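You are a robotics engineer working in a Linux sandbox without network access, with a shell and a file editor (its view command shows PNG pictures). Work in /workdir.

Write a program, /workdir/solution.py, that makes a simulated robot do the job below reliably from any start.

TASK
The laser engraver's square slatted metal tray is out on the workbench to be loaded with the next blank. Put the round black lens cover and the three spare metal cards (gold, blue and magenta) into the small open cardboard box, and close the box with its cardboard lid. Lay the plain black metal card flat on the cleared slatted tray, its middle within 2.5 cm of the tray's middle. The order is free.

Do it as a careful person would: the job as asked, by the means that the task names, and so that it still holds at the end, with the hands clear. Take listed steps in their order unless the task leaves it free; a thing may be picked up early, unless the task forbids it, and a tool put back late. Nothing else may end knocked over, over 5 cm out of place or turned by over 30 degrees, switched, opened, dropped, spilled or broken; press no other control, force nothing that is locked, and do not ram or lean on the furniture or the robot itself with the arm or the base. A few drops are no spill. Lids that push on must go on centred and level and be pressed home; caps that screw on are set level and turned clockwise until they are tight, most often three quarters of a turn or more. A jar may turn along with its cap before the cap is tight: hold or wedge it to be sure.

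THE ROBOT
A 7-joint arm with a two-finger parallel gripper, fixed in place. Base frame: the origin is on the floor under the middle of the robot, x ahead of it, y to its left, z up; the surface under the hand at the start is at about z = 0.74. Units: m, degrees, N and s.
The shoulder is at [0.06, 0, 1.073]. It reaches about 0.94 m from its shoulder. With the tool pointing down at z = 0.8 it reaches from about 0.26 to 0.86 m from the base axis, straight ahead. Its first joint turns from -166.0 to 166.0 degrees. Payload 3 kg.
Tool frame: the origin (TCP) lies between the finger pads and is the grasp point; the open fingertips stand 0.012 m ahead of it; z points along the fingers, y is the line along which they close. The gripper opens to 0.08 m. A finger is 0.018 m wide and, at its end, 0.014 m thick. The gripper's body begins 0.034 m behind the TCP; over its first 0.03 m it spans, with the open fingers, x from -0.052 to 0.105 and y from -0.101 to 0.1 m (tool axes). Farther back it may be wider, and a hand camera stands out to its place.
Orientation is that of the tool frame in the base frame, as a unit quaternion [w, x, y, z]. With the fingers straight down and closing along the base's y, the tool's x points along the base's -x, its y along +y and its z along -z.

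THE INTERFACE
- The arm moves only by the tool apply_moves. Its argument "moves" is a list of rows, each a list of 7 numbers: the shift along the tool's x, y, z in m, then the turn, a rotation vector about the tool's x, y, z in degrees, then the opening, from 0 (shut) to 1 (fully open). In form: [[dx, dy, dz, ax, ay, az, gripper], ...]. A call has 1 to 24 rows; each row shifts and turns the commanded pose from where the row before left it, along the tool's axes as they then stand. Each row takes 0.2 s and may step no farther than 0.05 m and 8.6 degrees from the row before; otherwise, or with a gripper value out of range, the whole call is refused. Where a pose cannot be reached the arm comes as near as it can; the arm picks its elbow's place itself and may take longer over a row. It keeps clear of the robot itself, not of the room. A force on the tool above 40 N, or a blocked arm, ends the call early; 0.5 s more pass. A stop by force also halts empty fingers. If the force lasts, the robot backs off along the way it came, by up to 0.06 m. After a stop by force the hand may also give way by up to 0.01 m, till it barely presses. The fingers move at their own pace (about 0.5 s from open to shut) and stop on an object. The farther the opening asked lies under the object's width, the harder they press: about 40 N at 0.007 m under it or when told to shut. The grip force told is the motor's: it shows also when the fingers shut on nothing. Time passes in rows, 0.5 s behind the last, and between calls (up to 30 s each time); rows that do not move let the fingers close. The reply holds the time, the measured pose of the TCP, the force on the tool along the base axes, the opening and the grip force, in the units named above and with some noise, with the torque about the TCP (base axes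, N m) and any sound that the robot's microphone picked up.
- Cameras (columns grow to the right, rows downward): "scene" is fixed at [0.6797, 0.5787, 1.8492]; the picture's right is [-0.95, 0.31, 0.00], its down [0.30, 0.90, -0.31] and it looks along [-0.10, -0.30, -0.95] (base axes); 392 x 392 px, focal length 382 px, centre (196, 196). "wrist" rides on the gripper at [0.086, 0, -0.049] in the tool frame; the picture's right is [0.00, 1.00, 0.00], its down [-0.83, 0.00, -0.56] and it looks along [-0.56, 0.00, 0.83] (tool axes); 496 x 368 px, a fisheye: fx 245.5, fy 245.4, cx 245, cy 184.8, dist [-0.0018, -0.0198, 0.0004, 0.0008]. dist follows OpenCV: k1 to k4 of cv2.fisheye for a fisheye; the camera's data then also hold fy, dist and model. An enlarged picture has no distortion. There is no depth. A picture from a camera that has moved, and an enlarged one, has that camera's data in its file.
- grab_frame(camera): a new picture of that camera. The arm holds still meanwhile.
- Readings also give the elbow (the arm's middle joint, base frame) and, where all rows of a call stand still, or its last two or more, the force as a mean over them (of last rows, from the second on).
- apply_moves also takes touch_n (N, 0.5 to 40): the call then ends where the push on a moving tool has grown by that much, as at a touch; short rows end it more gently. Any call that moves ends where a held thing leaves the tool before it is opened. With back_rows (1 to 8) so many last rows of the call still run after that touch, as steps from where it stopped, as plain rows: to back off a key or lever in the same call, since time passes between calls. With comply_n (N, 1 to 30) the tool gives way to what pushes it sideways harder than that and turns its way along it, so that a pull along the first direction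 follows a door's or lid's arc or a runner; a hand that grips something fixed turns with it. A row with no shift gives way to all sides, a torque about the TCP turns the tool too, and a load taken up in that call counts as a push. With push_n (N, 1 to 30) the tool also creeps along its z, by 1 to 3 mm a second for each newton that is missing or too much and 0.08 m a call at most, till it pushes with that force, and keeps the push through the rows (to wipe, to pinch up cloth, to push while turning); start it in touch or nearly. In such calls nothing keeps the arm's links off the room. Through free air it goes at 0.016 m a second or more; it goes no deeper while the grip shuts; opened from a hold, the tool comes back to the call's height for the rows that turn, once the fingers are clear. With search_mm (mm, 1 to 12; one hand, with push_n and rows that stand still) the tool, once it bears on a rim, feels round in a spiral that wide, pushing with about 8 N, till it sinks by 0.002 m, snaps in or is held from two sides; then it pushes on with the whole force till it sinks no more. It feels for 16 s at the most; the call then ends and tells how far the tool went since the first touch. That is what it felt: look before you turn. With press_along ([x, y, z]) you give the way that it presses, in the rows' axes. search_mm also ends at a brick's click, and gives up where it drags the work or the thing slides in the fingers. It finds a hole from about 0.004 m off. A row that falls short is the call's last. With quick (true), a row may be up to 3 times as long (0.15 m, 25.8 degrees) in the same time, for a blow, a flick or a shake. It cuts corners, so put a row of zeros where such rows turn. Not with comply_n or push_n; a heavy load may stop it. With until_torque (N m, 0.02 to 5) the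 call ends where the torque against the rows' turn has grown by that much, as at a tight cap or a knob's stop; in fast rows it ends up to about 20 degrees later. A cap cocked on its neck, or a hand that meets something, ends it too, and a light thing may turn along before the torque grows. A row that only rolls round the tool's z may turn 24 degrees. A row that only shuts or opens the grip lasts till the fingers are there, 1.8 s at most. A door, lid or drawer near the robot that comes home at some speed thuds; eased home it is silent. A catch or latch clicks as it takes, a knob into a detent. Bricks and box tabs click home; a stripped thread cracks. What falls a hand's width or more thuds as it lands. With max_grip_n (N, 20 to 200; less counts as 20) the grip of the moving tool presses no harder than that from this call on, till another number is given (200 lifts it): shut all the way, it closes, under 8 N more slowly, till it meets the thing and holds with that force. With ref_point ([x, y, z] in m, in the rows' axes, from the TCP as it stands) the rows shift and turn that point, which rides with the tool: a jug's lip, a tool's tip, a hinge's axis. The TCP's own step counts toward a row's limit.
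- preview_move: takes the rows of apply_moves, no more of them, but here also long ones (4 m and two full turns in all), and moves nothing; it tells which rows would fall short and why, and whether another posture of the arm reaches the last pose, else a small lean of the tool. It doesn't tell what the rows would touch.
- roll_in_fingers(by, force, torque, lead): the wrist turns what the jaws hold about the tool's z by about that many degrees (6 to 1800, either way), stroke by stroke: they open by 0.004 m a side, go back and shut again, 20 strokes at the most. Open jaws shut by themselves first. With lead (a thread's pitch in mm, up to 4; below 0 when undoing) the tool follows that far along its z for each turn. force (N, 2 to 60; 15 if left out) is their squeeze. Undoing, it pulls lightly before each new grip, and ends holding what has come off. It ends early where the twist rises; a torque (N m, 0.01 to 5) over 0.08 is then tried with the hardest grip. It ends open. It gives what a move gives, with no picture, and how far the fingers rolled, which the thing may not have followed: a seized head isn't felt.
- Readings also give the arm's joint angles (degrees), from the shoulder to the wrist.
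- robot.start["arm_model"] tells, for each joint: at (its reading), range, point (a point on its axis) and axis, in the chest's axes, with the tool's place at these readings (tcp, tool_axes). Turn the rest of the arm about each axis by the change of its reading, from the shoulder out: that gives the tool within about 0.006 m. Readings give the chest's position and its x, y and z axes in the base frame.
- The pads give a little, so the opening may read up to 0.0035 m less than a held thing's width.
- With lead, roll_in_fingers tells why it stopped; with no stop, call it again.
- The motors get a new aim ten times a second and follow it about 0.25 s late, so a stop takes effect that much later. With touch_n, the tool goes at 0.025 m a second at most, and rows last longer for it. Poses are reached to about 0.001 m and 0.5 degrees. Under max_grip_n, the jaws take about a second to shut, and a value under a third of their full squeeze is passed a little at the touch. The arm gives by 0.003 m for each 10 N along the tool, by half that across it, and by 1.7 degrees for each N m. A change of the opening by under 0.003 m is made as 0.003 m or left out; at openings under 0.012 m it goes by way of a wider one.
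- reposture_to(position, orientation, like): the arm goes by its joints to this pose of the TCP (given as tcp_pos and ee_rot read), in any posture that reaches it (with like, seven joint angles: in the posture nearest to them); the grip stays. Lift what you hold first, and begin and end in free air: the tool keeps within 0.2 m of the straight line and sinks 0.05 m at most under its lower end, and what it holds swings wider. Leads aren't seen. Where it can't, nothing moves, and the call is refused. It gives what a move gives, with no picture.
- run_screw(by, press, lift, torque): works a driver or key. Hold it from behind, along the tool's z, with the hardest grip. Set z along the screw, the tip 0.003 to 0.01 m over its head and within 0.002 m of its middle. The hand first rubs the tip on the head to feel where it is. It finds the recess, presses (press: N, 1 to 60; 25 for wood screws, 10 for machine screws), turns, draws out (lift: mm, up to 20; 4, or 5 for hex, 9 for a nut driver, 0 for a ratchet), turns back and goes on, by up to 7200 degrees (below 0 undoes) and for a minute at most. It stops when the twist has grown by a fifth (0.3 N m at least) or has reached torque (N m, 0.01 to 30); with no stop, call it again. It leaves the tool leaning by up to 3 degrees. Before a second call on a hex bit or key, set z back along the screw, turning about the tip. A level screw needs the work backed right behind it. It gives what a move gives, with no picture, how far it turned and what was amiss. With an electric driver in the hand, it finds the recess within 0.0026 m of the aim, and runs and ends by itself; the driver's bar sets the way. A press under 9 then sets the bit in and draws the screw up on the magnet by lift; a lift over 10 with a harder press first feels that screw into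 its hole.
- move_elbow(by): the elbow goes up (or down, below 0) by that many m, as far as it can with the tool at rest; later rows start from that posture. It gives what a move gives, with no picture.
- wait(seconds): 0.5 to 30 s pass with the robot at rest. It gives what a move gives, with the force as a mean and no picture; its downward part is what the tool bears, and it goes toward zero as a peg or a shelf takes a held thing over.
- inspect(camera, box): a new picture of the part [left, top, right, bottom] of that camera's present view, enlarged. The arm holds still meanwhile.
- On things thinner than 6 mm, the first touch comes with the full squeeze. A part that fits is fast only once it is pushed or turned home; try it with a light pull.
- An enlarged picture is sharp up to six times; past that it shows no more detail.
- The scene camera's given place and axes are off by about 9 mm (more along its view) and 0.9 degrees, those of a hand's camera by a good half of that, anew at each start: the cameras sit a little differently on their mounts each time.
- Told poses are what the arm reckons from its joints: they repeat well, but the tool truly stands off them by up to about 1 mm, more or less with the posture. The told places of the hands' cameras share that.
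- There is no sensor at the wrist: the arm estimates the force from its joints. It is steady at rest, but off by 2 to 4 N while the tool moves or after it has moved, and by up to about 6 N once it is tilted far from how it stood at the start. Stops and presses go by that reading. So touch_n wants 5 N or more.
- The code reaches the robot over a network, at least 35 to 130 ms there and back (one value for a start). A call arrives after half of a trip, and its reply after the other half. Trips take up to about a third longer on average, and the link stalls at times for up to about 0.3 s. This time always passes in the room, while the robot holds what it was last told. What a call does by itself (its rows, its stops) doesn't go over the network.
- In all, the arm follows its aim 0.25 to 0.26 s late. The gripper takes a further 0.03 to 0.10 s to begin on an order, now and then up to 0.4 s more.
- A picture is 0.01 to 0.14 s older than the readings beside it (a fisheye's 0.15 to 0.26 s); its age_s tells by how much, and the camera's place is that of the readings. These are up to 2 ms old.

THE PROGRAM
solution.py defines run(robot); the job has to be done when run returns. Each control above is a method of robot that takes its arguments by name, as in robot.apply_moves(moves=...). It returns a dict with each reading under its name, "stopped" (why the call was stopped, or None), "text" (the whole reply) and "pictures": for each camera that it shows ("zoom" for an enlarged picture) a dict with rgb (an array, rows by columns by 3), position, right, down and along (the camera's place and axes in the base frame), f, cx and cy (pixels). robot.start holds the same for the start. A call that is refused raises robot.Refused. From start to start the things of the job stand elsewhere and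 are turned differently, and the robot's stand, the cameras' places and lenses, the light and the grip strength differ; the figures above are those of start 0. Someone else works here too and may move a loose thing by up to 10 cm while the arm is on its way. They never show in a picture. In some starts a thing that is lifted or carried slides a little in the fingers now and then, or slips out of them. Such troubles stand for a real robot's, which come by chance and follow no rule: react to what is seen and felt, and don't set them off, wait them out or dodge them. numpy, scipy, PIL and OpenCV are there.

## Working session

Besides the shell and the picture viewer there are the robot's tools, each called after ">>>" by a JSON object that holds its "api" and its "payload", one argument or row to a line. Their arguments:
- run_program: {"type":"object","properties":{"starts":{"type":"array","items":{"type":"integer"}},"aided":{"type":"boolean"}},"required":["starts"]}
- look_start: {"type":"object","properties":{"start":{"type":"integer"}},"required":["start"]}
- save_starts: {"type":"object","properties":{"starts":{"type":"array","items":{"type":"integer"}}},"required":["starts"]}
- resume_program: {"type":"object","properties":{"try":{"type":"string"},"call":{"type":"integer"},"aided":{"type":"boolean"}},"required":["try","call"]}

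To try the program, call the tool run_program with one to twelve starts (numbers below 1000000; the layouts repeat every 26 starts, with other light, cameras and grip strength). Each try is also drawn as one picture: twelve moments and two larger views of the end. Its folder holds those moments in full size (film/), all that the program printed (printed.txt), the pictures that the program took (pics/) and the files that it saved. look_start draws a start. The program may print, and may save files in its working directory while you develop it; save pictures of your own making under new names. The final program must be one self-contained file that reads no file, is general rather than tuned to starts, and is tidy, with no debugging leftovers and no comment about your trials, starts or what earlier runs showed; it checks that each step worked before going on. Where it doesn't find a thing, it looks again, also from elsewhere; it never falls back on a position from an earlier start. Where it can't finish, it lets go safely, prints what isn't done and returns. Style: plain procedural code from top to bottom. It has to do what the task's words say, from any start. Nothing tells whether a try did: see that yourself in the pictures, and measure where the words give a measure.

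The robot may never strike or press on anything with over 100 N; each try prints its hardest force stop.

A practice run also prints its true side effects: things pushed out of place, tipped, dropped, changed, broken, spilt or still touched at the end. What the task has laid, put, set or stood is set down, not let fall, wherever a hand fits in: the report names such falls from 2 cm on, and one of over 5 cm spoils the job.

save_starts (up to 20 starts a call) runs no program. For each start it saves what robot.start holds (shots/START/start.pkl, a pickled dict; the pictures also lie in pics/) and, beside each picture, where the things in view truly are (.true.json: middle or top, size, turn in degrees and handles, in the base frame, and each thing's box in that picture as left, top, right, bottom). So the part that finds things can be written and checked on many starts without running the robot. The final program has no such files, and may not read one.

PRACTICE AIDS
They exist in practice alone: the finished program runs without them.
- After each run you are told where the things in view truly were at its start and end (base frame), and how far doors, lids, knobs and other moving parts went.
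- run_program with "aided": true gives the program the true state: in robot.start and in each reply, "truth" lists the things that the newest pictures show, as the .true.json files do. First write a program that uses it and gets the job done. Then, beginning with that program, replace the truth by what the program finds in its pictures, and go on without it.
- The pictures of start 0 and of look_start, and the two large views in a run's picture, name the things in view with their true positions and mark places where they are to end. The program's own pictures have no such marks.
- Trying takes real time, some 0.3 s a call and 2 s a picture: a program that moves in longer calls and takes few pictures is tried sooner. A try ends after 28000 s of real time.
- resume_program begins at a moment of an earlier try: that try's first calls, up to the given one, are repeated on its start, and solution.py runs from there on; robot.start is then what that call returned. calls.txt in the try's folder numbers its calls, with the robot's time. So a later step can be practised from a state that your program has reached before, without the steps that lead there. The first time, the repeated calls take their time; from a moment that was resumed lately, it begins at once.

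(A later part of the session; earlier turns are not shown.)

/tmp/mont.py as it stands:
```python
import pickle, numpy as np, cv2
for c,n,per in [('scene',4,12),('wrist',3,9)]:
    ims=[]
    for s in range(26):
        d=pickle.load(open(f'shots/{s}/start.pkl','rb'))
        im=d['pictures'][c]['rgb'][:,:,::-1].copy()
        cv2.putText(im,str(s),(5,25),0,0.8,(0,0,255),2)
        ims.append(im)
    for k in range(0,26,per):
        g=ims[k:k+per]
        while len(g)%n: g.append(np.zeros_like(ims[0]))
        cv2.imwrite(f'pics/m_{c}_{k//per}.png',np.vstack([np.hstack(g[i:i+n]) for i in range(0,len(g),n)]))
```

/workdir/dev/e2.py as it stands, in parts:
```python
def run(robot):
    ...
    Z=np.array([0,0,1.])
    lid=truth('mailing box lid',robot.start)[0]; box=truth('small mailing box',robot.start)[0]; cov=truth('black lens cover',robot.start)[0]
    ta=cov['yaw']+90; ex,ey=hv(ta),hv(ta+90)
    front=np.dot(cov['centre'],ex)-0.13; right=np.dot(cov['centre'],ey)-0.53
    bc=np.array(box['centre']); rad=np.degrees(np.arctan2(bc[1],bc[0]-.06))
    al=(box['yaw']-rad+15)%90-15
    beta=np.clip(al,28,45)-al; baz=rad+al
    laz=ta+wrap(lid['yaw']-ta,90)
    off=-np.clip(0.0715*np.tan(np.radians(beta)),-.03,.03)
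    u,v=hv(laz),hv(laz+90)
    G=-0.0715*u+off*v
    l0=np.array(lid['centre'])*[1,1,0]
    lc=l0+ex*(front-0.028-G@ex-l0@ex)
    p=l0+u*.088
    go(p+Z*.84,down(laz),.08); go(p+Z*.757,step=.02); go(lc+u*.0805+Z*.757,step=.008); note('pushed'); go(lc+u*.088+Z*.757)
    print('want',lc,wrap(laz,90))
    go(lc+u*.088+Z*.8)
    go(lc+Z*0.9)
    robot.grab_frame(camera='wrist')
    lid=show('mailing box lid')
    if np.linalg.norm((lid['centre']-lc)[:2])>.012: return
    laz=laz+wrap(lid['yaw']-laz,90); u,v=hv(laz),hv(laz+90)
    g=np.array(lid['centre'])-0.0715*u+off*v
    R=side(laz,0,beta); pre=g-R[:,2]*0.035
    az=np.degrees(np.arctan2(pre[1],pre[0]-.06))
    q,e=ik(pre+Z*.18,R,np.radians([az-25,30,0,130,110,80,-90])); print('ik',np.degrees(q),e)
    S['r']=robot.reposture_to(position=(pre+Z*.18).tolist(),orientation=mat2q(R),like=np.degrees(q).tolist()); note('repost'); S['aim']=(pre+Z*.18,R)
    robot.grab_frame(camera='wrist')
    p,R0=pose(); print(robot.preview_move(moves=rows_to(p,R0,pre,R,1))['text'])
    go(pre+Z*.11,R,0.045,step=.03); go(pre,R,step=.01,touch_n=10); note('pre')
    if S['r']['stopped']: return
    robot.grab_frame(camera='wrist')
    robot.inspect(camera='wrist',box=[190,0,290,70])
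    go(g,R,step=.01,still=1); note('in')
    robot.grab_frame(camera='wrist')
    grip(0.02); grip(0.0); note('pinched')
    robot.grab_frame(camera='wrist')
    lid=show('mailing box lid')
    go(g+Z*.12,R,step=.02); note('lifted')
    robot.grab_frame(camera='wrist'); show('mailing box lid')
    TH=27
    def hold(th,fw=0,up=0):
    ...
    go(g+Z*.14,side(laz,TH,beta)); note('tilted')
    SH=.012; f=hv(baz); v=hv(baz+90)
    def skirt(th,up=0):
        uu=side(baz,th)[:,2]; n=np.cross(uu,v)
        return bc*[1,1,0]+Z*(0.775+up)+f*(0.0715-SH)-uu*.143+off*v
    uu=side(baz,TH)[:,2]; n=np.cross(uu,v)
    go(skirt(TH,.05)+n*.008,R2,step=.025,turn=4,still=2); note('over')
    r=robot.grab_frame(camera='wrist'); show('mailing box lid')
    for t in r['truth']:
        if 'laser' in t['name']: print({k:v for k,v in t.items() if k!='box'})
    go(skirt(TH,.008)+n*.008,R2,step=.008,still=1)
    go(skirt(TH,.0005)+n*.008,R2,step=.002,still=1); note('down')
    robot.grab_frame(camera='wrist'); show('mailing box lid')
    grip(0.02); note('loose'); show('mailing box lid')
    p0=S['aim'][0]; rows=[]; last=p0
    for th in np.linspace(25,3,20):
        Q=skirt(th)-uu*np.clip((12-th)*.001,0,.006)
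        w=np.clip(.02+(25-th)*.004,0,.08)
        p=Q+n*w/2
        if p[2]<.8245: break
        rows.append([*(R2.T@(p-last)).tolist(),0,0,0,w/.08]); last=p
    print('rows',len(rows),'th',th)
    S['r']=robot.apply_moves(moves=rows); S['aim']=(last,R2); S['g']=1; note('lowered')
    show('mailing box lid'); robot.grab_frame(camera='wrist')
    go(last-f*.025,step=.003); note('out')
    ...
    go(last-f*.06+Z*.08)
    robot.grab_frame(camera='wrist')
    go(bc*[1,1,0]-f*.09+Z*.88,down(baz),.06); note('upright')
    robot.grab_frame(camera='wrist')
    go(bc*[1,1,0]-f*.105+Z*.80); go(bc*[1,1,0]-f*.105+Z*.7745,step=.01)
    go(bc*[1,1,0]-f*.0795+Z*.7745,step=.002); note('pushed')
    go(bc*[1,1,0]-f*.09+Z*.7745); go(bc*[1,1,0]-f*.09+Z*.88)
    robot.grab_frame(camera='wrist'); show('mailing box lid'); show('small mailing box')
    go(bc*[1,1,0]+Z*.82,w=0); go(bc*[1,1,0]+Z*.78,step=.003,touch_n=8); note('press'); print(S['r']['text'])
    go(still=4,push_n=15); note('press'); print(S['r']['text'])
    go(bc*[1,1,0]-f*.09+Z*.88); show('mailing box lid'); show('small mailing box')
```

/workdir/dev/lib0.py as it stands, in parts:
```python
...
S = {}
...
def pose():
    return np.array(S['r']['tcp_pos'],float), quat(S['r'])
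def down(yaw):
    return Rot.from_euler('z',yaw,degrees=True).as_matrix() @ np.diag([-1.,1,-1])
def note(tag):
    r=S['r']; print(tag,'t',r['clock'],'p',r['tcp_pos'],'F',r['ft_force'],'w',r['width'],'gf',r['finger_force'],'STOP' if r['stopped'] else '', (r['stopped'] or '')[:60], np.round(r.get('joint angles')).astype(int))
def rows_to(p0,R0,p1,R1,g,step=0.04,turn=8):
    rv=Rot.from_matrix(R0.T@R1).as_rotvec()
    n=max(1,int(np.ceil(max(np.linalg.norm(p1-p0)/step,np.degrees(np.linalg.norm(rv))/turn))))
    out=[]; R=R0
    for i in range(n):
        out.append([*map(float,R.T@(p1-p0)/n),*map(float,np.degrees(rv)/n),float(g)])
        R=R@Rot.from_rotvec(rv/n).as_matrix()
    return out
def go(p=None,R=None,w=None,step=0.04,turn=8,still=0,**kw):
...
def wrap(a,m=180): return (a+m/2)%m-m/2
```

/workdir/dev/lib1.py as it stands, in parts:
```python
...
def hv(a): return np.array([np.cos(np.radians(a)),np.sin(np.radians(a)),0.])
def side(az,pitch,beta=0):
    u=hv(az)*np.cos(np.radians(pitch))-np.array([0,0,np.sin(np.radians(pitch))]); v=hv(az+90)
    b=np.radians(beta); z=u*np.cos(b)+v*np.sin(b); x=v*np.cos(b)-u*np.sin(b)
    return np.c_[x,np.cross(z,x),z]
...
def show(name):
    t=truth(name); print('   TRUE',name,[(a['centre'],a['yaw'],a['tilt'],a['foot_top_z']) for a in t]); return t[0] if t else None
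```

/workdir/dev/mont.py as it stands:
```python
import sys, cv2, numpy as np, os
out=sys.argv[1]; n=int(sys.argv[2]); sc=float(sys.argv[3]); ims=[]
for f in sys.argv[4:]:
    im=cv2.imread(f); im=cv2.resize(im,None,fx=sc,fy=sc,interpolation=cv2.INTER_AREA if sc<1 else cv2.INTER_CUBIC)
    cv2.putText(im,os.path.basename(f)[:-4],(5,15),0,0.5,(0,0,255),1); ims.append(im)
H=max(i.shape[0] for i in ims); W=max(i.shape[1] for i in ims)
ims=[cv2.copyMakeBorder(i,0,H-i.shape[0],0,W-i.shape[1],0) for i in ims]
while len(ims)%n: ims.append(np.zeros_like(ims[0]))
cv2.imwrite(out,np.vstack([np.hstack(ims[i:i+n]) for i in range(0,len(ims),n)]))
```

>>> {"api": "run_program", "payload": {
  "starts": [11],
  "aided": true
}}

```text
start 11: the program ran to its end; ended at 70 s after 59 calls; force stops 0; side effects: none; picture: runs/009_start11/film.png
truly, at the start (base frame, m): black lens cover middle [0.269, 0.481, 0.759], turned -45.0 degrees; small mailing box middle [0.642, 0.502, 0.757], turned -45.0 degrees; metal card middle [0.076, 0.662, 0.74], turned -119.0 degrees; metal card middle [0.327, 0.334, 0.74], turned -70.0 degrees; metal card middle [0.41, 0.29, 0.74], turned -72.0 degrees; mailing box lid middle [0.584, 0.235, 0.748], turned 45.0 degrees; metal card middle [0.18, 0.719, 0.74], turned -45.0 degrees; slatted laser bed top [0.269, 0.481, 0.755], turned -44.0 degrees; slatted aluminium tray middle [0.269, 0.481, 0.747], turned -45.0 degrees
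truly, at the end (base frame, m): black lens cover middle [0.269, 0.481, 0.759], turned -45.0 degrees; small mailing box middle [0.654, 0.521, 0.757], turned -45.0 degrees; metal card middle [0.076, 0.662, 0.74], turned -119.0 degrees; metal card middle [0.327, 0.334, 0.74], turned -70.0 degrees; metal card middle [0.41, 0.29, 0.74], turned -72.0 degrees; mailing box lid middle [0.637, 0.489, 0.78], turned 43.0 degrees; metal card middle [0.18, 0.719, 0.74], turned -45.0 degrees; slatted laser bed top [0.269, 0.481, 0.755], turned -44.0 degrees; grey spacer middle [0.392, 0.651, 0.748], turned -45.0 degrees; grey spacer middle [0.433, 0.693, 0.748], turned -45.0 degrees; amber laser shield middle [0.811, 0.563, 1.059], slid to 0.1646 (shut 0.0, open 0.165); slatted aluminium tray middle [0.269, 0.481, 0.747], turned -45.0 degrees; laser engraver middle [0.833, 0.63, 0.92], turned -45.0 degrees
truly, parts that move: amber laser shield slides from 0 (shut) to 165 (open) mm: 165 at the start, 164.6 to 165 on the way, 164.6 at the end; laser stop button slides from 0 (shut) to 5 (open) mm: 0 at the start, 0 to 0 on the way, 0 at the end; material dial turns from -50 (shut) to 50 (open) degrees: -50 at the start, -50 to -50 on the way, -50 at the end
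[0.754, 0.804])]
   TRUE small mailing box [([0.664, 0.532, 0.757], -45.0, 0, [0.74, 0.775])]
      err mm [-0.6 -1.  -1.1] deg [-0.1   0.3  -0.12]
      err mm [-0.6 -0.2 -0.8] deg [ 0.04 -0.11 -0.23]
upright t 54.6 p [0.5778, 0.4382, 0.8792] F [1.8, -0.7, 0.4] w 0.06 gf 0.0   [45 36 -6 97  4 48 -7]
      err mm [-0.2 -0.9  0. ] deg [ 0.04 -0.11 -0.08]
      err mm [-0.3 -0.2 -1. ] deg [ 0.04 -0.11 -0.08]
      err mm [ 0.1 -0.2 -1.2] deg [ 0.04 -0.11 -0.08]
pushed t 60.4 p [0.5859, 0.4456, 0.7733] F [0.7, -0.1, -0.7] w 0.06 gf 0.0   [44 48 -4 92  5 40 -7]
      err mm [-0.2 -0.3 -0.8] deg [ 0.04 -0.11 -0.08]
      err mm [-0.3 -0.2 -1. ] deg [ 0.04 -0.11 -0.08]
   TRUE mailing box lid [([0.646, 0.501, 0.78], 43.0, 9, [0.757, 0.804])]
   TRUE small mailing box [([0.663, 0.532, 0.757], -45.0, 0, [0.74, 0.775])]
      err mm [ 0.1  0.  -0.9] deg [-0.19  0.17 -0.08]
      err mm [0.1 1.2 0. ] deg [ 0.06  0.15 -0.08]
press t 66.5 p [0.6421, 0.5032, 0.8031] F [-0.5, -0.5, 2.5] w 0.0 gf 22.0 STOP stopped in row 8: the force on the tool changed by as much a [44 61 -5 63  5 57 -6]
clock: 66.5
tcp_pos: [0.6421, 0.5032, 0.8031]
ee_rot: [-0.001, -0.382, 0.924, 0.001]
ft_force: [-0.5, -0.5, 2.5]
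wrist_torque: [-0.07, -0.06, 0.31]
width: 0.0
finger_force: 22.0
joint angles: [43.7, 61.1, -4.6, 62.6, 4.9, 56.7, -6.1]
elbow: [0.2929, 0.2139, 1.1539]
joints allow a turn about the tool's z of: [140.0, -220.0]
chest position: [-0.0, -0.0, 1.0731]
chest axes: [[1.0, 0.0, 0.0], [0.0, 1.0, 0.0], [0.0, 0.0, 1.0]]
stopped in row 8: the force on the tool changed by as much as was asked; the commanded pose now lies on the row's line, as far along as the tool got
      err mm [ 0.5  2.3 -0.8] deg [ 0.51 -0.04  0.03]
press t 68.1 p [0.6425, 0.5043, 0.8023] F [-2.1, 0.9, 13.7] w 0.0 gf 22.5   [44 61 -4 63  5 56 -6]
clock: 68.1
tcp_pos: [0.6425, 0.5043, 0.8023]
ee_rot: [0.002, -0.383, 0.924, 0.004]
ft_force: [-2.1, 0.9, 13.7]
mean force: [-2.38, 0.62, 11.88]
wrist_torque: [-0.01, -0.01, 0.16]
width: 0.0
finger_force: 22.5
joint angles: [43.5, 61.2, -4.3, 62.8, 5.0, 55.8, -6.3]
elbow: [0.294, 0.213, 1.1529]
joints allow a turn about the tool's z of: [140.0, -220.0]
chest position: [-0.0003, -0.0002, 1.0731]
chest axes: [[1.0, 0.0, 0.0003], [0.0, 1.0, 0.0002], [-0.0003, -0.0002, 1.0]]
      err mm [-0.2 -0.6 -9.7] deg [-0.04  0.11 -0.23]
   TRUE mailing box lid [([0.637, 0.489, 0.78], 43.0, 9, [0.757, 0.804])]
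   TRUE small mailing box [([0.654, 0.521, 0.757], -45.0, 0, [0.74, 0.775])]
```

```bash
cd /workdir; R=$(ls -d runs/* | tail -1); cut -c1-250 $R/printed.txt | grep -vE "^(clock|tcp_pos|ee_rot|ft_force|wrist_t|width|finger_f|joint|elbow|chest|mean)" | head -52; python3 dev/mont.py pics/a.png 4 0.8 $(ls $R/pics/*zoom.png) $(ls $R/pics/*wrist.png | tail -7)
```

```text
      err mm [-0.8  0.4  0.4] deg [ 0.26 -0.02 -0.33]
      err mm [ 0.1 -0.1  0.7] deg [ 0.26 -0.02 -0.33]
      err mm [-0.6  0.2  0.4] deg [ 0.41 -0.08 -0.33]
pushed t 10.7 p [0.5447, 0.1965, 0.7574] F [2.0, 1.1, -1.0] w 0.08 gf 0.0   [ 40  32 -15 129  24  20 -40]
      err mm [-0.2  0.1  0.8] deg [ 0.26 -0.02 -0.33]
want [0.4883 0.1393 0.    ] -45.0
      err mm [-0.3  0.3  0.6] deg [ 0.26 -0.02 -0.23]
      err mm [-0.3  0.1  0.4] deg [ 0.34 -0.23 -0.33]
   TRUE mailing box lid [([0.487, 0.139, 0.748], 45.0, 0, [0.74, 0.756])]
ik [-24.0168  12.5457  -3.3805 152.7838  84.2832  92.2515 -75.4637] 3.1618908063468787e-06
repost t 17.2 p [0.4452, 0.0345, 0.9281] F [-3.1, -0.3, -2.9] w 0.08 gf 0.1   [-24  12  -4 153  84  92 -75]
every row is in reach
      err mm [-0.1  0.2 -0.3] deg [-0.01 -0.08  0.11]
      err mm [0.4 0.2 0.5] deg [-0.06  0.09  0.13]
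pre t 23.7 p [0.4454, 0.0348, 0.7485] F [-3.7, -0.6, -2.1] w 0.0449 gf 0.0   [-24  48  -2 135  85  91 -93]
      err mm [-0.1  0.3  0.4] deg [-0.06  0.09  0.13]
in t 25.5 p [0.4576, 0.0675, 0.7484] F [-3.4, -1.7, -2.8] w 0.0449 gf 0.1   [-22  48   1 135  89  89 -93]
pinched t 28.9 p [0.4577, 0.0674, 0.7484] F [-3.5, -1.7, -2.8] w 0.0148 gf 29.9   [-22  48   1 135  89  89 -93]
   TRUE mailing box lid [([0.487, 0.14, 0.748], 45.0, 0, [0.74, 0.756])]
      err mm [-0.5  0.6  0. ] deg [-0.06  0.09  0.13]
lifted t 30.9 p [0.4572, 0.0678, 0.868] F [-3.6, -0.3, -4.8] w 0.0148 gf 29.4   [-23  24   2 148  90  89 -83]
   TRUE mailing box lid [([0.491, 0.136, 0.843], 41.0, 21, [0.811, 0.876])]
      err mm [-0.5  0.1 -0.3] deg [ 0.04 -0.09  0.19]
tilted t 32.6 p [0.4572, 0.0673, 0.8877] F [-0.7, -1.8, -1.6] w 0.0148 gf 30.6   [-16   6   3 154  87  65 -56]
      err mm [-0.1  0.1 -0.3] deg [ 0.2   0.   -0.01]
over t 37.0 p [0.6177, 0.4354, 0.8967] F [-1.6, -0.6, -3.4] w 0.0148 gf 30.4   [ 15  35  21 107 114  31 -46]
   TRUE mailing box lid [([0.635, 0.488, 0.839], 39.0, 51, [0.776, 0.902])]
{'name': 'slatted laser bed', 'top': [0.269, 0.481, 0.755], 'size': [0.12, 0.12], 'yaw': -44.0}
{'name': 'amber laser shield', 'centre': [0.811, 0.563, 1.06], 'handles': [[0.752, 0.504, 0.963]], 'moves': 'slides', 'axis': [0.0, 0.0, 1.0], 'now': 0.165, 'shut_open': [0.0, 0.165]}
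{'name': 'laser engraver', 'centre': [0.833, 0.63, 0.92], 'size': [0.217, 0.243, 0.361], 'yaw': -45.0, 'tilt': 0, 'foot_top_z': [0.74, 1.101], 'handles': [[0.852, 0.605, 1.088]]}
{'name': 'laser stop button', 'centre': [0.841, 0.723, 1.012], 'handles': [[0.84, 0.724, 1.012]], 'moves': 'slides', 'axis': [0.71, -0.71, 0.0], 'now': 0.0, 'shut_open': [0.0, 0.005]}
      err mm [ 0.6 -0.3  1. ] deg [ 0.46 -0.48 -0.03]
      err mm [0.1 0.2 0.9] deg [ 0.5  -0.64 -0.02]
down t 40.9 p [0.6179, 0.4355, 0.8484] F [-2.2, -1.3, 0.5] w 0.0148 gf 29.8   [ 16  41  20 104 118  33 -53]
   TRUE mailing box lid [([0.651, 0.496, 0.812], 36.0, 28, [0.767, 0.857])]
loose t 42.7 p [0.6181, 0.4353, 0.8473] F [-1.7, -0.5, -2.0] w 0.02 gf 0.6   [ 16  41  20 104 117  32 -51]
   TRUE mailing box lid [([0.647, 0.497, 0.806], 34.0, 31, [0.751, 0.862])]
rows 18 th 4.157894736842103
lowered t 47.0 p [0.6144, 0.4315, 0.8256] F [-1.4, 0.1, -1.3] w 0.08 gf 0.2   [ 16  43  20 104 118  34 -54]
   TRUE mailing box lid [([0.642, 0.491, 0.786], 37.0, 7, [0.766, 0.807])]
      err mm [ 0.6 -0.8 -0.8] deg [-0.04  0.06  0.  ]
out t 49.7 p [0.5966, 0.4128, 0.8258] F [-1.5, 0.4, -1.6] w 0.08 gf 0.0   [ 14  40  20 110 120  36 -57]
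   TRUE mailing box lid [([0.641, 0.488, 0.779], 37.0, 10, [0.754, 0.804])]
   TRUE small mailing box [([0.664, 0.532, 0.757], -45.0, 0, [0.74, 0.775])]
      err mm [-0.6 -1.  -1.1] deg [-0.1   0.3  -0.12]
      err mm [-0.6 -0.2 -0.8] deg [ 0.04 -0.11 -0.23]
upright t 54.6 p [0.5778, 0.4382, 0.8792] F [1.8, -0.7, 0.4] w 0.06 gf 0.0   [45 36 -6 97  4 48 -7]
      err mm [-0.2 -0.9  0. ] deg [ 0.04 -0.11 -0.08]
      err mm [-0.3 -0.2 -1. ] deg [ 0.04 -0.11 -0.08]
      err mm [ 0.1 -0.2 -1.2] deg [ 0.04 -0.11 -0.08]
pushed t 60.4 p [0.5859, 0.4456, 0.7733] F [0.7, -0.1, -0.7] w 0.06 gf 0.0   [44 48 -4 92  5 40 -7]
      err mm [-0.2 -0.3 -0.8] deg [ 0.04 -0.11 -0.08]
```

View /workdir/pics/a.png

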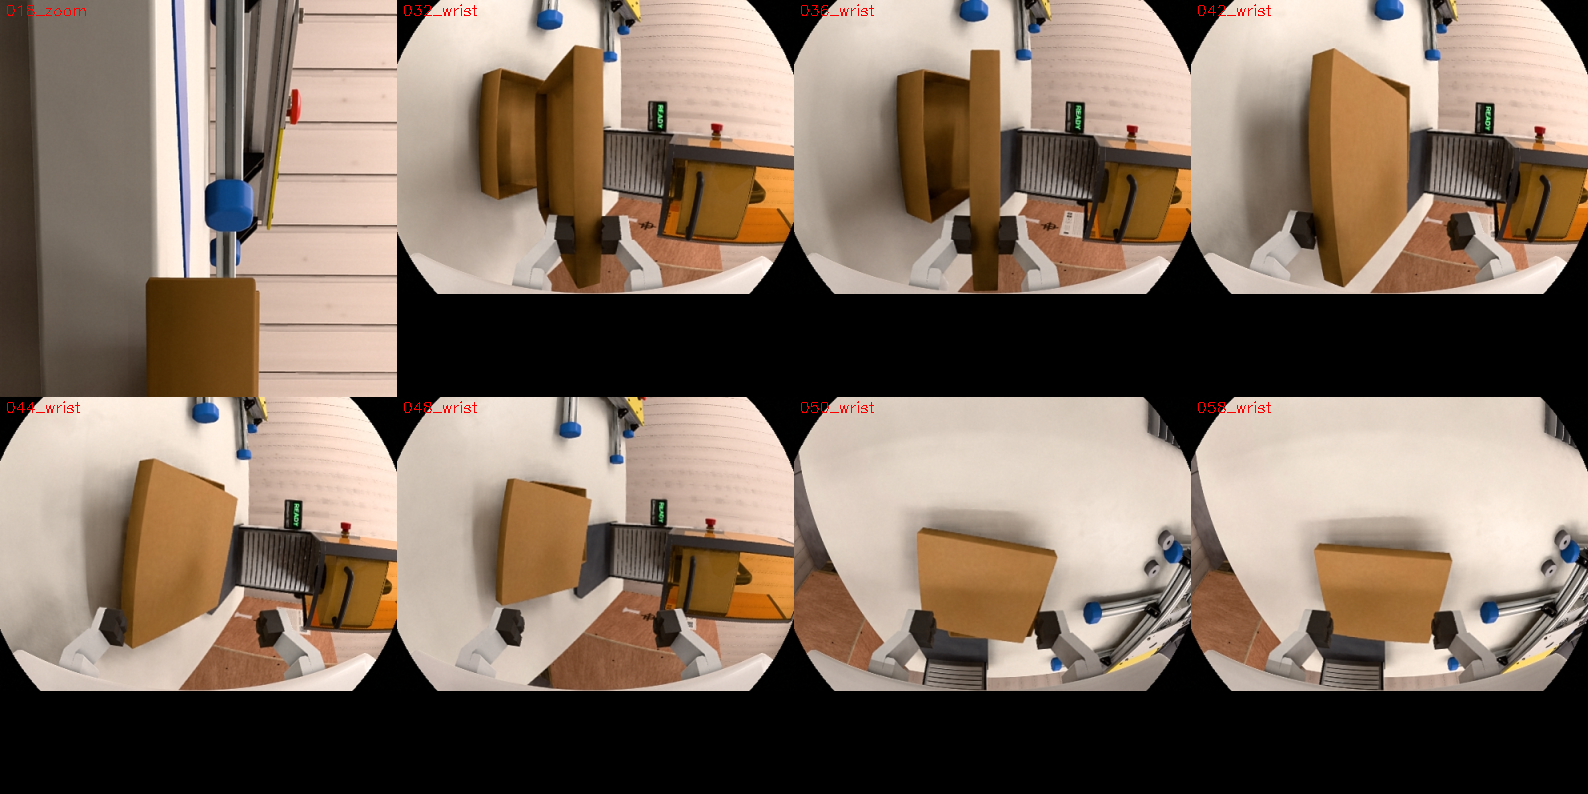

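```bash
cd /workdir/dev; sed -i "/err mm/d" lib0.py; python3 - <<'E'
s=open('e2.py').read()
s=s.replace("off=-np.clip(0.0715*np.tan(np.radians(beta)),-.03,.03)","off=-np.sign(beta)*.0645; IN=.006")
s=s.replace("front-0.028-G@ex","front-0.034-G@ex")
s=s.replace("g=np.array(lid['centre'])-0.0715*u+off*v","g=np.array(lid['centre'])-(0.0715-IN)*u+off*v")
s=s.replace("pre=g-R[:,2]*0.035","pre=g-R[:,2]*0.04")
s=s.replace("-uu*.143+off*v","-uu*(.143-IN)+off*v")
s=s.replace("Q=skirt(th)-uu*np.clip((12-th)*.001,0,.006)","Q=skirt(th)-uu*np.clip((14-th)*.0015,0,.012)")
s=s.replace("    robot.inspect(camera='wrist',box=[190,0,290,70])\n","")
s=s.replace("    p,R0=pose(); print(robot.preview_move(moves=rows_to(p,R0,pre,R,1))['text'])\n","")
s=s.replace("""    for t in r['truth']:
        if 'laser' in t['name']: print({k:v for k,v in t.items() if k!='box'})
""","")
s=s.replace("; print(S['r']['text'])","")
s=s.replace("go(still=4,push_n=15); note('press')","go(bc*[1,1,0]+Z*.82)")
import re
s=re.sub(r"note\('(pushed|repost|pre|in|tilted|upright|out|lowered|loose)'\)","pass",s)
s=s.replace("    print('want',lc,wrap(laz,90))\n","").replace("; print('ik',np.degrees(q),e)","")
open('e2.py','w').write(s)
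s=open('lib1.py').read()
s=s.replace("print('   TRUE',name,","print('   T',name[-3:],").replace(",a['foot_top_z']","")
open('lib1.py','w').write(s)
s=open('lib0.py').read()
s=s.replace(", np.round(r.get('joint angles')).astype(int))",")")
open('lib0.py','w').write(s)
E
cat lib0.py lib1.py e2.py > ../solution.py
```

```text
(no output)
```

>>> {"api": "run_program", "payload": {
  "starts": [11,37,63],
  "aided": true
}}

```text
start 11: the program ran to its end; ended at 70 s after 57 calls; force stops 0; side effects: none; picture: runs/010_start11/film.png
truly, at the start (base frame, m): black lens cover middle [0.269, 0.481, 0.759], turned -45.0 degrees; small mailing box middle [0.642, 0.502, 0.757], turned -45.0 degrees; metal card middle [0.076, 0.662, 0.74], turned -119.0 degrees; metal card middle [0.327, 0.334, 0.74], turned -70.0 degrees; metal card middle [0.41, 0.29, 0.74], turned -72.0 degrees; mailing box lid middle [0.584, 0.235, 0.748], turned 45.0 degrees; metal card middle [0.18, 0.719, 0.74], turned -45.0 degrees; slatted laser bed top [0.269, 0.481, 0.755], turned -44.0 degrees; slatted aluminium tray middle [0.269, 0.481, 0.747], turned -45.0 degrees
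truly, at the end (base frame, m): black lens cover middle [0.269, 0.481, 0.759], turned -45.0 degrees; small mailing box middle [0.648, 0.506, 0.757], turned -48.0 degrees; metal card middle [0.076, 0.662, 0.74], turned -119.0 degrees; metal card middle [0.327, 0.334, 0.74], turned -70.0 degrees; metal card middle [0.41, 0.29, 0.74], turned -72.0 degrees; mailing box lid middle [0.65, 0.5, 0.781], turned 45.0 degrees; metal card middle [0.18, 0.719, 0.74], turned -45.0 degrees; slatted laser bed top [0.269, 0.481, 0.755], turned -44.0 degrees; grey spacer middle [0.392, 0.651, 0.748], turned -45.0 degrees; amber laser shield middle [0.811, 0.563, 1.06], slid to 0.165 (shut 0.0, open 0.165); grey spacer middle [0.433, 0.693, 0.748], turned -45.0 degrees; slatted aluminium tray middle [0.269, 0.481, 0.747], turned -45.0 degrees; laser engraver middle [0.833, 0.63, 0.92], turned -45.0 degrees
truly, parts that move: amber laser shield slides from 0 (shut) to 165 (open) mm: 165 at the start, 165 to 165 on the way, 165 at the end; laser stop button slides from 0 (shut) to 5 (open) mm: 0 at the start, 0 to 0 on the way, 0 at the end; material dial turns from -50 (shut) to 50 (open) degrees: -50 at the start, -50 to -50 on the way, -50 at the end
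   T lid [([0.485, 0.134, 0.748], 45.0, 0)]
pinched t 29.0 p [0.4845, 0.0421, 0.748] F [-4.1, -3.0, -2.9] w 0.0151 gf 30.0  
   T lid [([0.485, 0.134, 0.748], 45.0, 0)]
lifted t 31.1 p [0.4837, 0.0425, 0.8678] F [-4.8, -0.5, -4.8] w 0.0151 gf 29.7  
   T lid [([0.484, 0.135, 0.867], 45.0, 0)]
over t 37.1 p [0.6464, 0.4144, 0.8946] F [-1.3, -0.7, -3.3] w 0.0151 gf 30.0  
   T lid [([0.641, 0.501, 0.865], 45.0, 27)]
down t 41.0 p [0.646, 0.4145, 0.845] F [-1.1, -0.7, -2.6] w 0.0151 gf 30.0  
   T lid [([0.641, 0.502, 0.815], 45.0, 27)]
   T lid [([0.641, 0.502, 0.814], 45.0, 26)]
rows 19 th 3.0
   T lid [([0.643, 0.495, 0.781], 48.0, 7)]
   T lid [([0.643, 0.495, 0.781], 48.0, 7)]
   T box [([0.642, 0.502, 0.757], -45.0, 0)]
   T lid [([0.649, 0.499, 0.781], 46.0, 7)]
   T box [([0.648, 0.506, 0.757], -48.0, 0)]
press t 67.3 p [0.6426, 0.5027, 0.8033] F [0.6, -0.1, 1.2] w 0.0 gf 22.0 STOP stopped in row 9: the force on the tool changed by as much a
   T lid [([0.65, 0.5, 0.781], 45.0, 6)]
   T box [([0.648, 0.506, 0.757], -48.0, 0)]

start 37: the program ran to its end; ended at 68 s after 57 calls; force stops 0; side effects: none; picture: runs/010_start37/film.png
truly, at the start (base frame, m): black lens cover middle [0.269, 0.481, 0.759], turned -45.0 degrees; small mailing box middle [0.642, 0.502, 0.757], turned -45.0 degrees; metal card middle [0.076, 0.662, 0.74], turned -119.0 degrees; metal card middle [0.327, 0.334, 0.74], turned -70.0 degrees; metal card middle [0.41, 0.29, 0.74], turned -72.0 degrees; mailing box lid middle [0.584, 0.235, 0.748], turned 45.0 degrees; metal card middle [0.18, 0.719, 0.74], turned -45.0 degrees; slatted laser bed top [0.269, 0.481, 0.755], turned -44.0 degrees; slatted aluminium tray middle [0.269, 0.481, 0.747], turned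 -45.0 degrees
truly, at the end (base frame, m): small mailing box middle [0.643, 0.503, 0.757], turned -46.0 degrees; metal card middle [0.076, 0.662, 0.74], turned -119.0 degrees; metal card middle [0.327, 0.334, 0.74], turned -70.0 degrees; metal card middle [0.41, 0.29, 0.74], turned -72.0 degrees; mailing box lid middle [0.657, 0.499, 0.782], turned 48.0 degrees; metal card middle [0.18, 0.719, 0.74], turned -45.0 degrees; grey spacer middle [0.391, 0.651, 0.748], turned -45.0 degrees; amber laser shield middle [0.811, 0.564, 1.06], slid to 0.165 (shut 0.0, open 0.165); grey spacer middle [0.433, 0.693, 0.748], turned -45.0 degrees; slatted aluminium tray middle [0.269, 0.481, 0.747], turned -45.0 degrees; laser engraver middle [0.833, 0.63, 0.92], turned -45.0 degrees
truly, parts that move: amber laser shield slides from 0 (shut) to 165 (open) mm: 165 at the start, 165 to 165 on the way, 165 at the end; laser stop button slides from 0 (shut) to 5 (open) mm: 0 at the start, 0 to 0 on the way, 0 at the end; material dial turns from -50 (shut) to 50 (open) degrees: -50 at the start, -50 to -50 on the way, -50 at the end
   T lid [([0.484, 0.135, 0.748], 45.0, 0)]
pinched t 28.7 p [0.4832, 0.0432, 0.7483] F [-0.8, 2.5, -6.9] w 0.015 gf 41.4  
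   T lid [([0.484, 0.135, 0.748], 45.0, 0)]
lifted t 30.6 p [0.4832, 0.0432, 0.8685] F [2.0, 2.9, -8.1] w 0.015 gf 41.0  
   T lid [([0.484, 0.135, 0.868], 45.0, 0)]
over t 36.5 p [0.6462, 0.4148, 0.8934] F [0.4, 3.1, -4.3] w 0.015 gf 41.4  
   T lid [([0.641, 0.502, 0.864], 45.0, 27)]
down t 40.2 p [0.6466, 0.415, 0.8448] F [-0.4, 0.5, -3.2] w 0.015 gf 41.1  
   T lid [([0.642, 0.502, 0.815], 45.0, 27)]
   T lid [([0.641, 0.502, 0.814], 45.0, 27)]
rows 19 th 3.0
   T lid [([0.647, 0.497, 0.783], 52.0, 0)]
   T lid [([0.647, 0.497, 0.783], 52.0, 0)]
   T box [([0.642, 0.502, 0.757], -45.0, 0)]
   T lid [([0.655, 0.498, 0.782], 48.0, 8)]
   T box [([0.642, 0.502, 0.757], -45.0, 0)]
press t 65.7 p [0.6424, 0.5025, 0.8026] F [-1.6, -0.1, 2.9] w 0.0 gf 31.6 STOP stopped in row 10: the force on the tool changed by as much 
   T lid [([0.657, 0.499, 0.782], 48.0, 8)]
   T box [([0.643, 0.503, 0.757], -46.0, 0)]

start 63: the program ran to its end; ended at 66 s after 57 calls; force stops 0; side effects: none; picture: runs/010_start63/film.png
truly, at the start (base frame, m): black lens cover middle [0.269, 0.481, 0.759], turned -45.0 degrees; small mailing box middle [0.642, 0.502, 0.757], turned -45.0 degrees; metal card middle [0.076, 0.662, 0.74], turned -119.0 degrees; metal card middle [0.327, 0.334, 0.74], turned -70.0 degrees; metal card middle [0.41, 0.29, 0.74], turned -72.0 degrees; mailing box lid middle [0.584, 0.235, 0.748], turned 45.0 degrees; metal card middle [0.18, 0.719, 0.74], turned -45.0 degrees; slatted laser bed top [0.269, 0.481, 0.755], turned -44.0 degrees; slatted aluminium tray middle [0.269, 0.481, 0.747], turned -45.0 degrees
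truly, at the end (base frame, m): black lens cover middle [0.269, 0.481, 0.759], turned -45.0 degrees; small mailing box middle [0.65, 0.508, 0.757], turned -49.0 degrees; metal card middle [0.076, 0.662, 0.74], turned -119.0 degrees; metal card middle [0.327, 0.334, 0.74], turned -70.0 degrees; metal card middle [0.41, 0.29, 0.74], turned -72.0 degrees; mailing box lid middle [0.652, 0.499, 0.781], turned 46.0 degrees; metal card middle [0.18, 0.719, 0.74], turned -45.0 degrees; slatted laser bed top [0.269, 0.481, 0.755], turned -44.0 degrees; grey spacer middle [0.392, 0.651, 0.748], turned -45.0 degrees; amber laser shield middle [0.811, 0.563, 1.06], slid to 0.165 (shut 0.0, open 0.165); grey spacer middle [0.433, 0.693, 0.748], turned -45.0 degrees; slatted aluminium tray middle [0.269, 0.481, 0.747], turned -45.0 degrees; laser engraver middle [0.833, 0.63, 0.92], turned -45.0 degrees
truly, parts that move: amber laser shield slides from 0 (shut) to 165 (open) mm: 165 at the start, 165 to 165 on the way, 165 at the end; laser stop button slides from 0 (shut) to 5 (open) mm: 0 at the start, 0 to 0 on the way, 0 at the end; material dial turns from -50 (shut) to 50 (open) degrees: -50 at the start, -50 to -50 on the way, -50 at the end
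   T lid [([0.485, 0.134, 0.748], 45.0, 0)]
pinched t 26.7 p [0.4839, 0.0421, 0.7479] F [1.2, -4.5, -3.2] w 0.0152 gf 25.0  
   T lid [([0.485, 0.134, 0.748], 45.0, 0)]
lifted t 28.6 p [0.4839, 0.0428, 0.8681] F [1.4, -1.8, -2.9] w 0.0152 gf 25.5  
   T lid [([0.485, 0.135, 0.868], 45.0, 0)]
over t 34.4 p [0.6462, 0.4144, 0.8944] F [0.4, -2.1, -3.1] w 0.0152 gf 25.5  
   T lid [([0.642, 0.501, 0.864], 45.0, 27)]
down t 38.1 p [0.6459, 0.4145, 0.8452] F [0.6, -1.0, 0.7] w 0.0152 gf 25.1  
   T lid [([0.642, 0.501, 0.815], 45.0, 27)]
   T lid [([0.642, 0.501, 0.814], 45.0, 26)]
rows 19 th 3.0
   T lid [([0.644, 0.493, 0.781], 50.0, 7)]
   T lid [([0.644, 0.493, 0.781], 50.0, 7)]
   T box [([0.642, 0.502, 0.757], -46.0, 0)]
   T lid [([0.651, 0.498, 0.781], 46.0, 7)]
   T box [([0.65, 0.507, 0.757], -49.0, 0)]
press t 63.3 p [0.6424, 0.5021, 0.8034] F [1.9, 0.9, 2.4] w 0.0 gf 17.9 STOP stopped in row 9: the force on the tool changed by as much a
   T lid [([0.652, 0.499, 0.781], 46.0, 7)]
   T box [([0.65, 0.508, 0.757], -49.0, 0)]
```

```bash
cd /workdir/dev; python3 - <<'E'
s=open('e2.py').read()
a=s.index("    SH=.012")
s=s[:a]+'''    f=hv(baz); v=hv(baz+90); b0=bc*[1,1,0]
    uu=side(baz,TH)[:,2]; n=np.cross(uu,v)
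    def hook(fw,up):
        return b0+Z*(.775+up)+f*(.0675+fw)-uu*(.1415-.0074-IN)-n*.0065+off*v
    go(hook(.005,.05),R2,step=.025,turn=4,still=2); note('over')
    r=robot.grab_frame(camera='wrist'); show('mailing box lid')
    go(hook(.005,.003),R2,step=.006)
    go(hook(.0,.0005),R2,step=.002,still=1); note('down')
    robot.grab_frame(camera='wrist'); show('mailing box lid'); show('small mailing box')
    S['r']=robot.apply_moves(moves=[[0]*6+[float(w/.08)] for w in np.arange(.0165,.05,.0033)]); show('mailing box lid')
    S['r']=robot.apply_moves(moves=[[0]*6+[float(w/.08)] for w in np.arange(.0528,.08,.0033)]); S['g']=.079/.08; note('open')
    show('mailing box lid'); robot.grab_frame(camera='wrist')
    go(S['aim'][0]-f*.035,step=.002); note('out')
    robot.grab_frame(camera='wrist'); show('mailing box lid'); show('small mailing box')
    go(S['aim'][0]-f*.02+Z*.06)
    go(b0-f*.06+Z*.88,down(baz),.06)
    robot.grab_frame(camera='wrist')
    go(b0-f*.035+Z*.815,w=0); go(b0-f*.035+Z*.785,step=.002,touch_n=5); note('touch')
    go(S['aim'][0]-Z*.001,still=2); note('press')
    for k in range(3):
        go(S['aim'][0]-f*.007,step=.002); note('drag');  show('mailing box lid'); show('small mailing box')
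    go(S['aim'][0]+Z*.02)
    go(b0+Z*.81); go(b0+Z*.78,step=.003,touch_n=8); note('press')
    go(b0+Z*.82)
    go(b0-f*.09+Z*.88); show('mailing box lid'); show('small mailing box'); robot.grab_frame(camera='wrist')
'''
s=s.replace("off=-np.sign(beta)*.0645","off=-np.sign(beta)*.0635")
open('e2.py','w').write(s)
E
cat lib0.py lib1.py e2.py > ../solution.py
```

```text
(no output)
```

>>> {"api": "run_program", "payload": {
  "starts": [11,37],
  "aided": true
}}

```text
start 11: the program ran to its end; ended at 74 s after 63 calls; force stops 0; side effects: mailer was pushed out of place; picture: runs/011_start11/film.png
truly, at the start (base frame, m): black lens cover middle [0.269, 0.481, 0.759], turned -45.0 degrees; small mailing box middle [0.642, 0.502, 0.757], turned -45.0 degrees; metal card middle [0.076, 0.662, 0.74], turned -119.0 degrees; metal card middle [0.327, 0.334, 0.74], turned -70.0 degrees; metal card middle [0.41, 0.29, 0.74], turned -72.0 degrees; mailing box lid middle [0.584, 0.235, 0.748], turned 45.0 degrees; metal card middle [0.18, 0.719, 0.74], turned -45.0 degrees; slatted laser bed top [0.269, 0.481, 0.755], turned -44.0 degrees; slatted aluminium tray middle [0.269, 0.481, 0.747], turned -45.0 degrees
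truly, at the end (base frame, m): black lens cover middle [0.269, 0.481, 0.759], turned -45.0 degrees; small mailing box middle [0.605, 0.461, 0.757], turned -47.0 degrees; metal card middle [0.076, 0.662, 0.74], turned -119.0 degrees; metal card middle [0.327, 0.334, 0.74], turned -70.0 degrees; metal card middle [0.41, 0.29, 0.74], turned -72.0 degrees; mailing box lid middle [0.615, 0.47, 0.776], turned 43.0 degrees; metal card middle [0.18, 0.719, 0.74], turned -45.0 degrees; slatted laser bed top [0.269, 0.481, 0.755], turned -44.0 degrees; grey spacer middle [0.392, 0.651, 0.748], turned -45.0 degrees; amber laser shield middle [0.811, 0.563, 1.06], slid to 0.165 (shut 0.0, open 0.165); grey spacer middle [0.433, 0.693, 0.748], turned -45.0 degrees; slatted aluminium tray middle [0.269, 0.481, 0.747], turned -45.0 degrees; laser engraver middle [0.833, 0.63, 0.92], turned -45.0 degrees
truly, parts that move: amber laser shield slides from 0 (shut) to 165 (open) mm: 165 at the start, 165 to 165 on the way, 165 at the end; material dial turns from -50 (shut) to 50 (open) degrees: -50 at the start, -50 to -50 on the way, -50 at the end; laser stop button slides from 0 (shut) to 5 (open) mm: 0 at the start, 0 to 0 on the way, 0 at the end
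   T lid [([0.485, 0.134, 0.748], 45.0, 0)]
pinched t 29.0 p [0.4833, 0.0431, 0.7482] F [-3.9, -1.9, -2.6] w 0.0151 gf 29.8  
   T lid [([0.485, 0.134, 0.748], 45.0, 0)]
lifted t 31.1 p [0.4831, 0.0428, 0.8678] F [-4.8, -0.6, -4.9] w 0.0151 gf 30.1  
   T lid [([0.485, 0.134, 0.867], 45.0, 0)]
over t 37.2 p [0.6555, 0.4255, 0.877] F [-1.3, -0.5, -3.1] w 0.0151 gf 29.6  
   T lid [([0.651, 0.512, 0.847], 45.0, 27)]
down t 41.3 p [0.6529, 0.4209, 0.8287] F [-2.3, -0.3, 0.0] w 0.0151 gf 30.1  
   T lid [([0.649, 0.507, 0.799], 45.0, 27)]
   T box [([0.641, 0.5, 0.757], -45.0, 0)]
   T lid [([0.649, 0.508, 0.79], 44.0, 19)]
open t 47.6 p [0.6527, 0.4217, 0.8291] F [-0.9, -0.9, 1.6] w 0.0789 gf 0.0  
   T lid [([0.648, 0.507, 0.784], 44.0, 13)]
out t 52.1 p [0.6281, 0.3966, 0.8285] F [-1.4, 1.0, 0.5] w 0.0786 gf 0.0  
   T lid [([0.626, 0.484, 0.783], 43.0, 13)]
   T box [([0.618, 0.475, 0.757], -46.0, 0)]
touch t 61.0 p [0.6179, 0.4767, 0.7988] F [1.1, -0.4, 1.5] w 0.0 gf 21.8 STOP stopped in row 11: the force on the tool changed by as much 
press t 62.2 p [0.618, 0.4767, 0.7986] F [1.5, -0.2, 2.6] w 0.0 gf 21.8  
drag t 63.6 p [0.6128, 0.4714, 0.7986] F [1.2, 1.5, 4.6] w 0.0 gf 22.0  
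   T lid [([0.623, 0.478, 0.776], 43.0, 6)]
   T box [([0.613, 0.469, 0.757], -47.0, 0)]
drag t 65.3 p [0.6082, 0.4668, 0.7985] F [1.5, 1.8, 3.1] w 0.0 gf 22.2  
   T lid [([0.618, 0.473, 0.776], 43.0, 6)]
   T box [([0.608, 0.464, 0.757], -47.0, 0)]
drag t 66.9 p [0.6037, 0.4622, 0.7986] F [0.8, 0.6, 3.5] w 0.0 gf 21.9  
   T lid [([0.614, 0.469, 0.776], 43.0, 6)]
   T box [([0.604, 0.46, 0.757], -47.0, 0)]
press t 71.6 p [0.6435, 0.5016, 0.7933] F [-0.5, -0.2, 1.2] w 0.0 gf 22.1 STOP stopped in row 9: the force on the tool changed by as much a
   T lid [([0.615, 0.47, 0.776], 43.0, 6)]
   T box [([0.605, 0.461, 0.757], -47.0, 0)]

start 37: the program ran to its end; ended at 69 s after 63 calls; force stops 0; side effects: none; picture: runs/011_start37/film.png
truly, at the start (base frame, m): black lens cover middle [0.269, 0.481, 0.759], turned -45.0 degrees; small mailing box middle [0.642, 0.502, 0.757], turned -45.0 degrees; metal card middle [0.076, 0.662, 0.74], turned -119.0 degrees; metal card middle [0.327, 0.334, 0.74], turned -70.0 degrees; metal card middle [0.41, 0.29, 0.74], turned -72.0 degrees; mailing box lid middle [0.584, 0.235, 0.748], turned 45.0 degrees; metal card middle [0.18, 0.719, 0.74], turned -45.0 degrees; slatted laser bed top [0.269, 0.481, 0.755], turned -44.0 degrees; slatted aluminium tray middle [0.269, 0.481, 0.747], turned -45.0 degrees
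truly, at the end (base frame, m): small mailing box middle [0.612, 0.464, 0.757], turned -51.0 degrees; metal card middle [0.076, 0.662, 0.74], turned -119.0 degrees; metal card middle [0.327, 0.334, 0.74], turned -70.0 degrees; metal card middle [0.41, 0.29, 0.74], turned -72.0 degrees; mailing box lid middle [0.621, 0.472, 0.776], turned 39.0 degrees; metal card middle [0.18, 0.719, 0.74], turned -45.0 degrees; grey spacer middle [0.391, 0.651, 0.748], turned -45.0 degrees; amber laser shield middle [0.811, 0.564, 1.06], slid to 0.165 (shut 0.0, open 0.165); grey spacer middle [0.433, 0.693, 0.748], turned -45.0 degrees; slatted aluminium tray middle [0.269, 0.481, 0.747], turned -45.0 degrees; laser engraver middle [0.833, 0.63, 0.92], turned -45.0 degrees
truly, parts that move: amber laser shield slides from 0 (shut) to 165 (open) mm: 165 at the start, 165 to 165 on the way, 165 at the end; material dial turns from -50 (shut) to 50 (open) degrees: -50 at the start, -50 to -50 on the way, -50 at the end; laser stop button slides from 0 (shut) to 5 (open) mm: 0 at the start, 0 to 0 on the way, 0 at the end
   T lid [([0.492, 0.127, 0.748], 45.0, 0)]
pinched t 27.2 p [0.4903, 0.0355, 0.7483] F [-0.1, 2.2, -6.3] w 0.015 gf 41.1  
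   T lid [([0.492, 0.127, 0.748], 45.0, 0)]
lifted t 29.1 p [0.49, 0.0362, 0.8683] F [0.5, 2.2, -6.6] w 0.015 gf 40.8  
   T lid [([0.492, 0.128, 0.868], 45.0, 0)]
over t 35.0 p [0.6545, 0.4249, 0.8772] F [-0.1, 2.1, -3.3] w 0.015 gf 41.1  
   T lid [([0.651, 0.512, 0.848], 45.0, 27)]
down t 38.6 p [0.6513, 0.4214, 0.8291] F [-0.1, 3.4, -4.3] w 0.015 gf 41.0  
   T lid [([0.648, 0.508, 0.8], 45.0, 27)]
   T box [([0.641, 0.501, 0.757], -45.0, 0)]
   T lid [([0.648, 0.509, 0.79], 45.0, 19)]
open t 44.3 p [0.6515, 0.4208, 0.829] F [-1.1, 2.1, -2.2] w 0.0791 gf 0.1  
   T lid [([0.648, 0.508, 0.784], 44.0, 13)]
out t 48.6 p [0.6263, 0.3963, 0.8288] F [-0.1, 2.6, -3.4] w 0.0791 gf 0.1  
   T lid [([0.634, 0.485, 0.783], 39.0, 12)]
   T box [([0.625, 0.477, 0.757], -51.0, 0)]
touch t 56.9 p [0.6161, 0.4764, 0.7992] F [-0.7, 2.6, 1.2] w 0.0 gf 30.9 STOP stopped in row 11: the force on the tool changed by as much 
press t 58.0 p [0.6161, 0.4764, 0.7991] F [-0.5, 2.7, 2.3] w 0.0 gf 31.3  
drag t 59.4 p [0.6118, 0.4715, 0.7986] F [0.8, 4.0, 3.3] w 0.0 gf 31.4  
   T lid [([0.63, 0.481, 0.776], 39.0, 5)]
   T box [([0.621, 0.473, 0.757], -51.0, 0)]
drag t 60.9 p [0.6073, 0.4666, 0.7986] F [-0.6, 2.5, 3.4] w 0.0 gf 31.2  
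   T lid [([0.626, 0.476, 0.776], 39.0, 5)]
   T box [([0.616, 0.468, 0.757], -51.0, 0)]
drag t 62.4 p [0.6024, 0.4619, 0.7991] F [0.0, 1.1, 2.6] w 0.0 gf 31.2  
   T lid [([0.62, 0.471, 0.776], 39.0, 5)]
   T box [([0.611, 0.463, 0.757], -51.0, 0)]
press t 66.9 p [0.6423, 0.5015, 0.7934] F [-2.8, 2.3, 3.1] w 0.0 gf 31.3 STOP stopped in row 10: the force on the tool changed by as much 
   T lid [([0.621, 0.472, 0.776], 39.0, 6)]
   T box [([0.612, 0.464, 0.757], -51.0, 0)]
```

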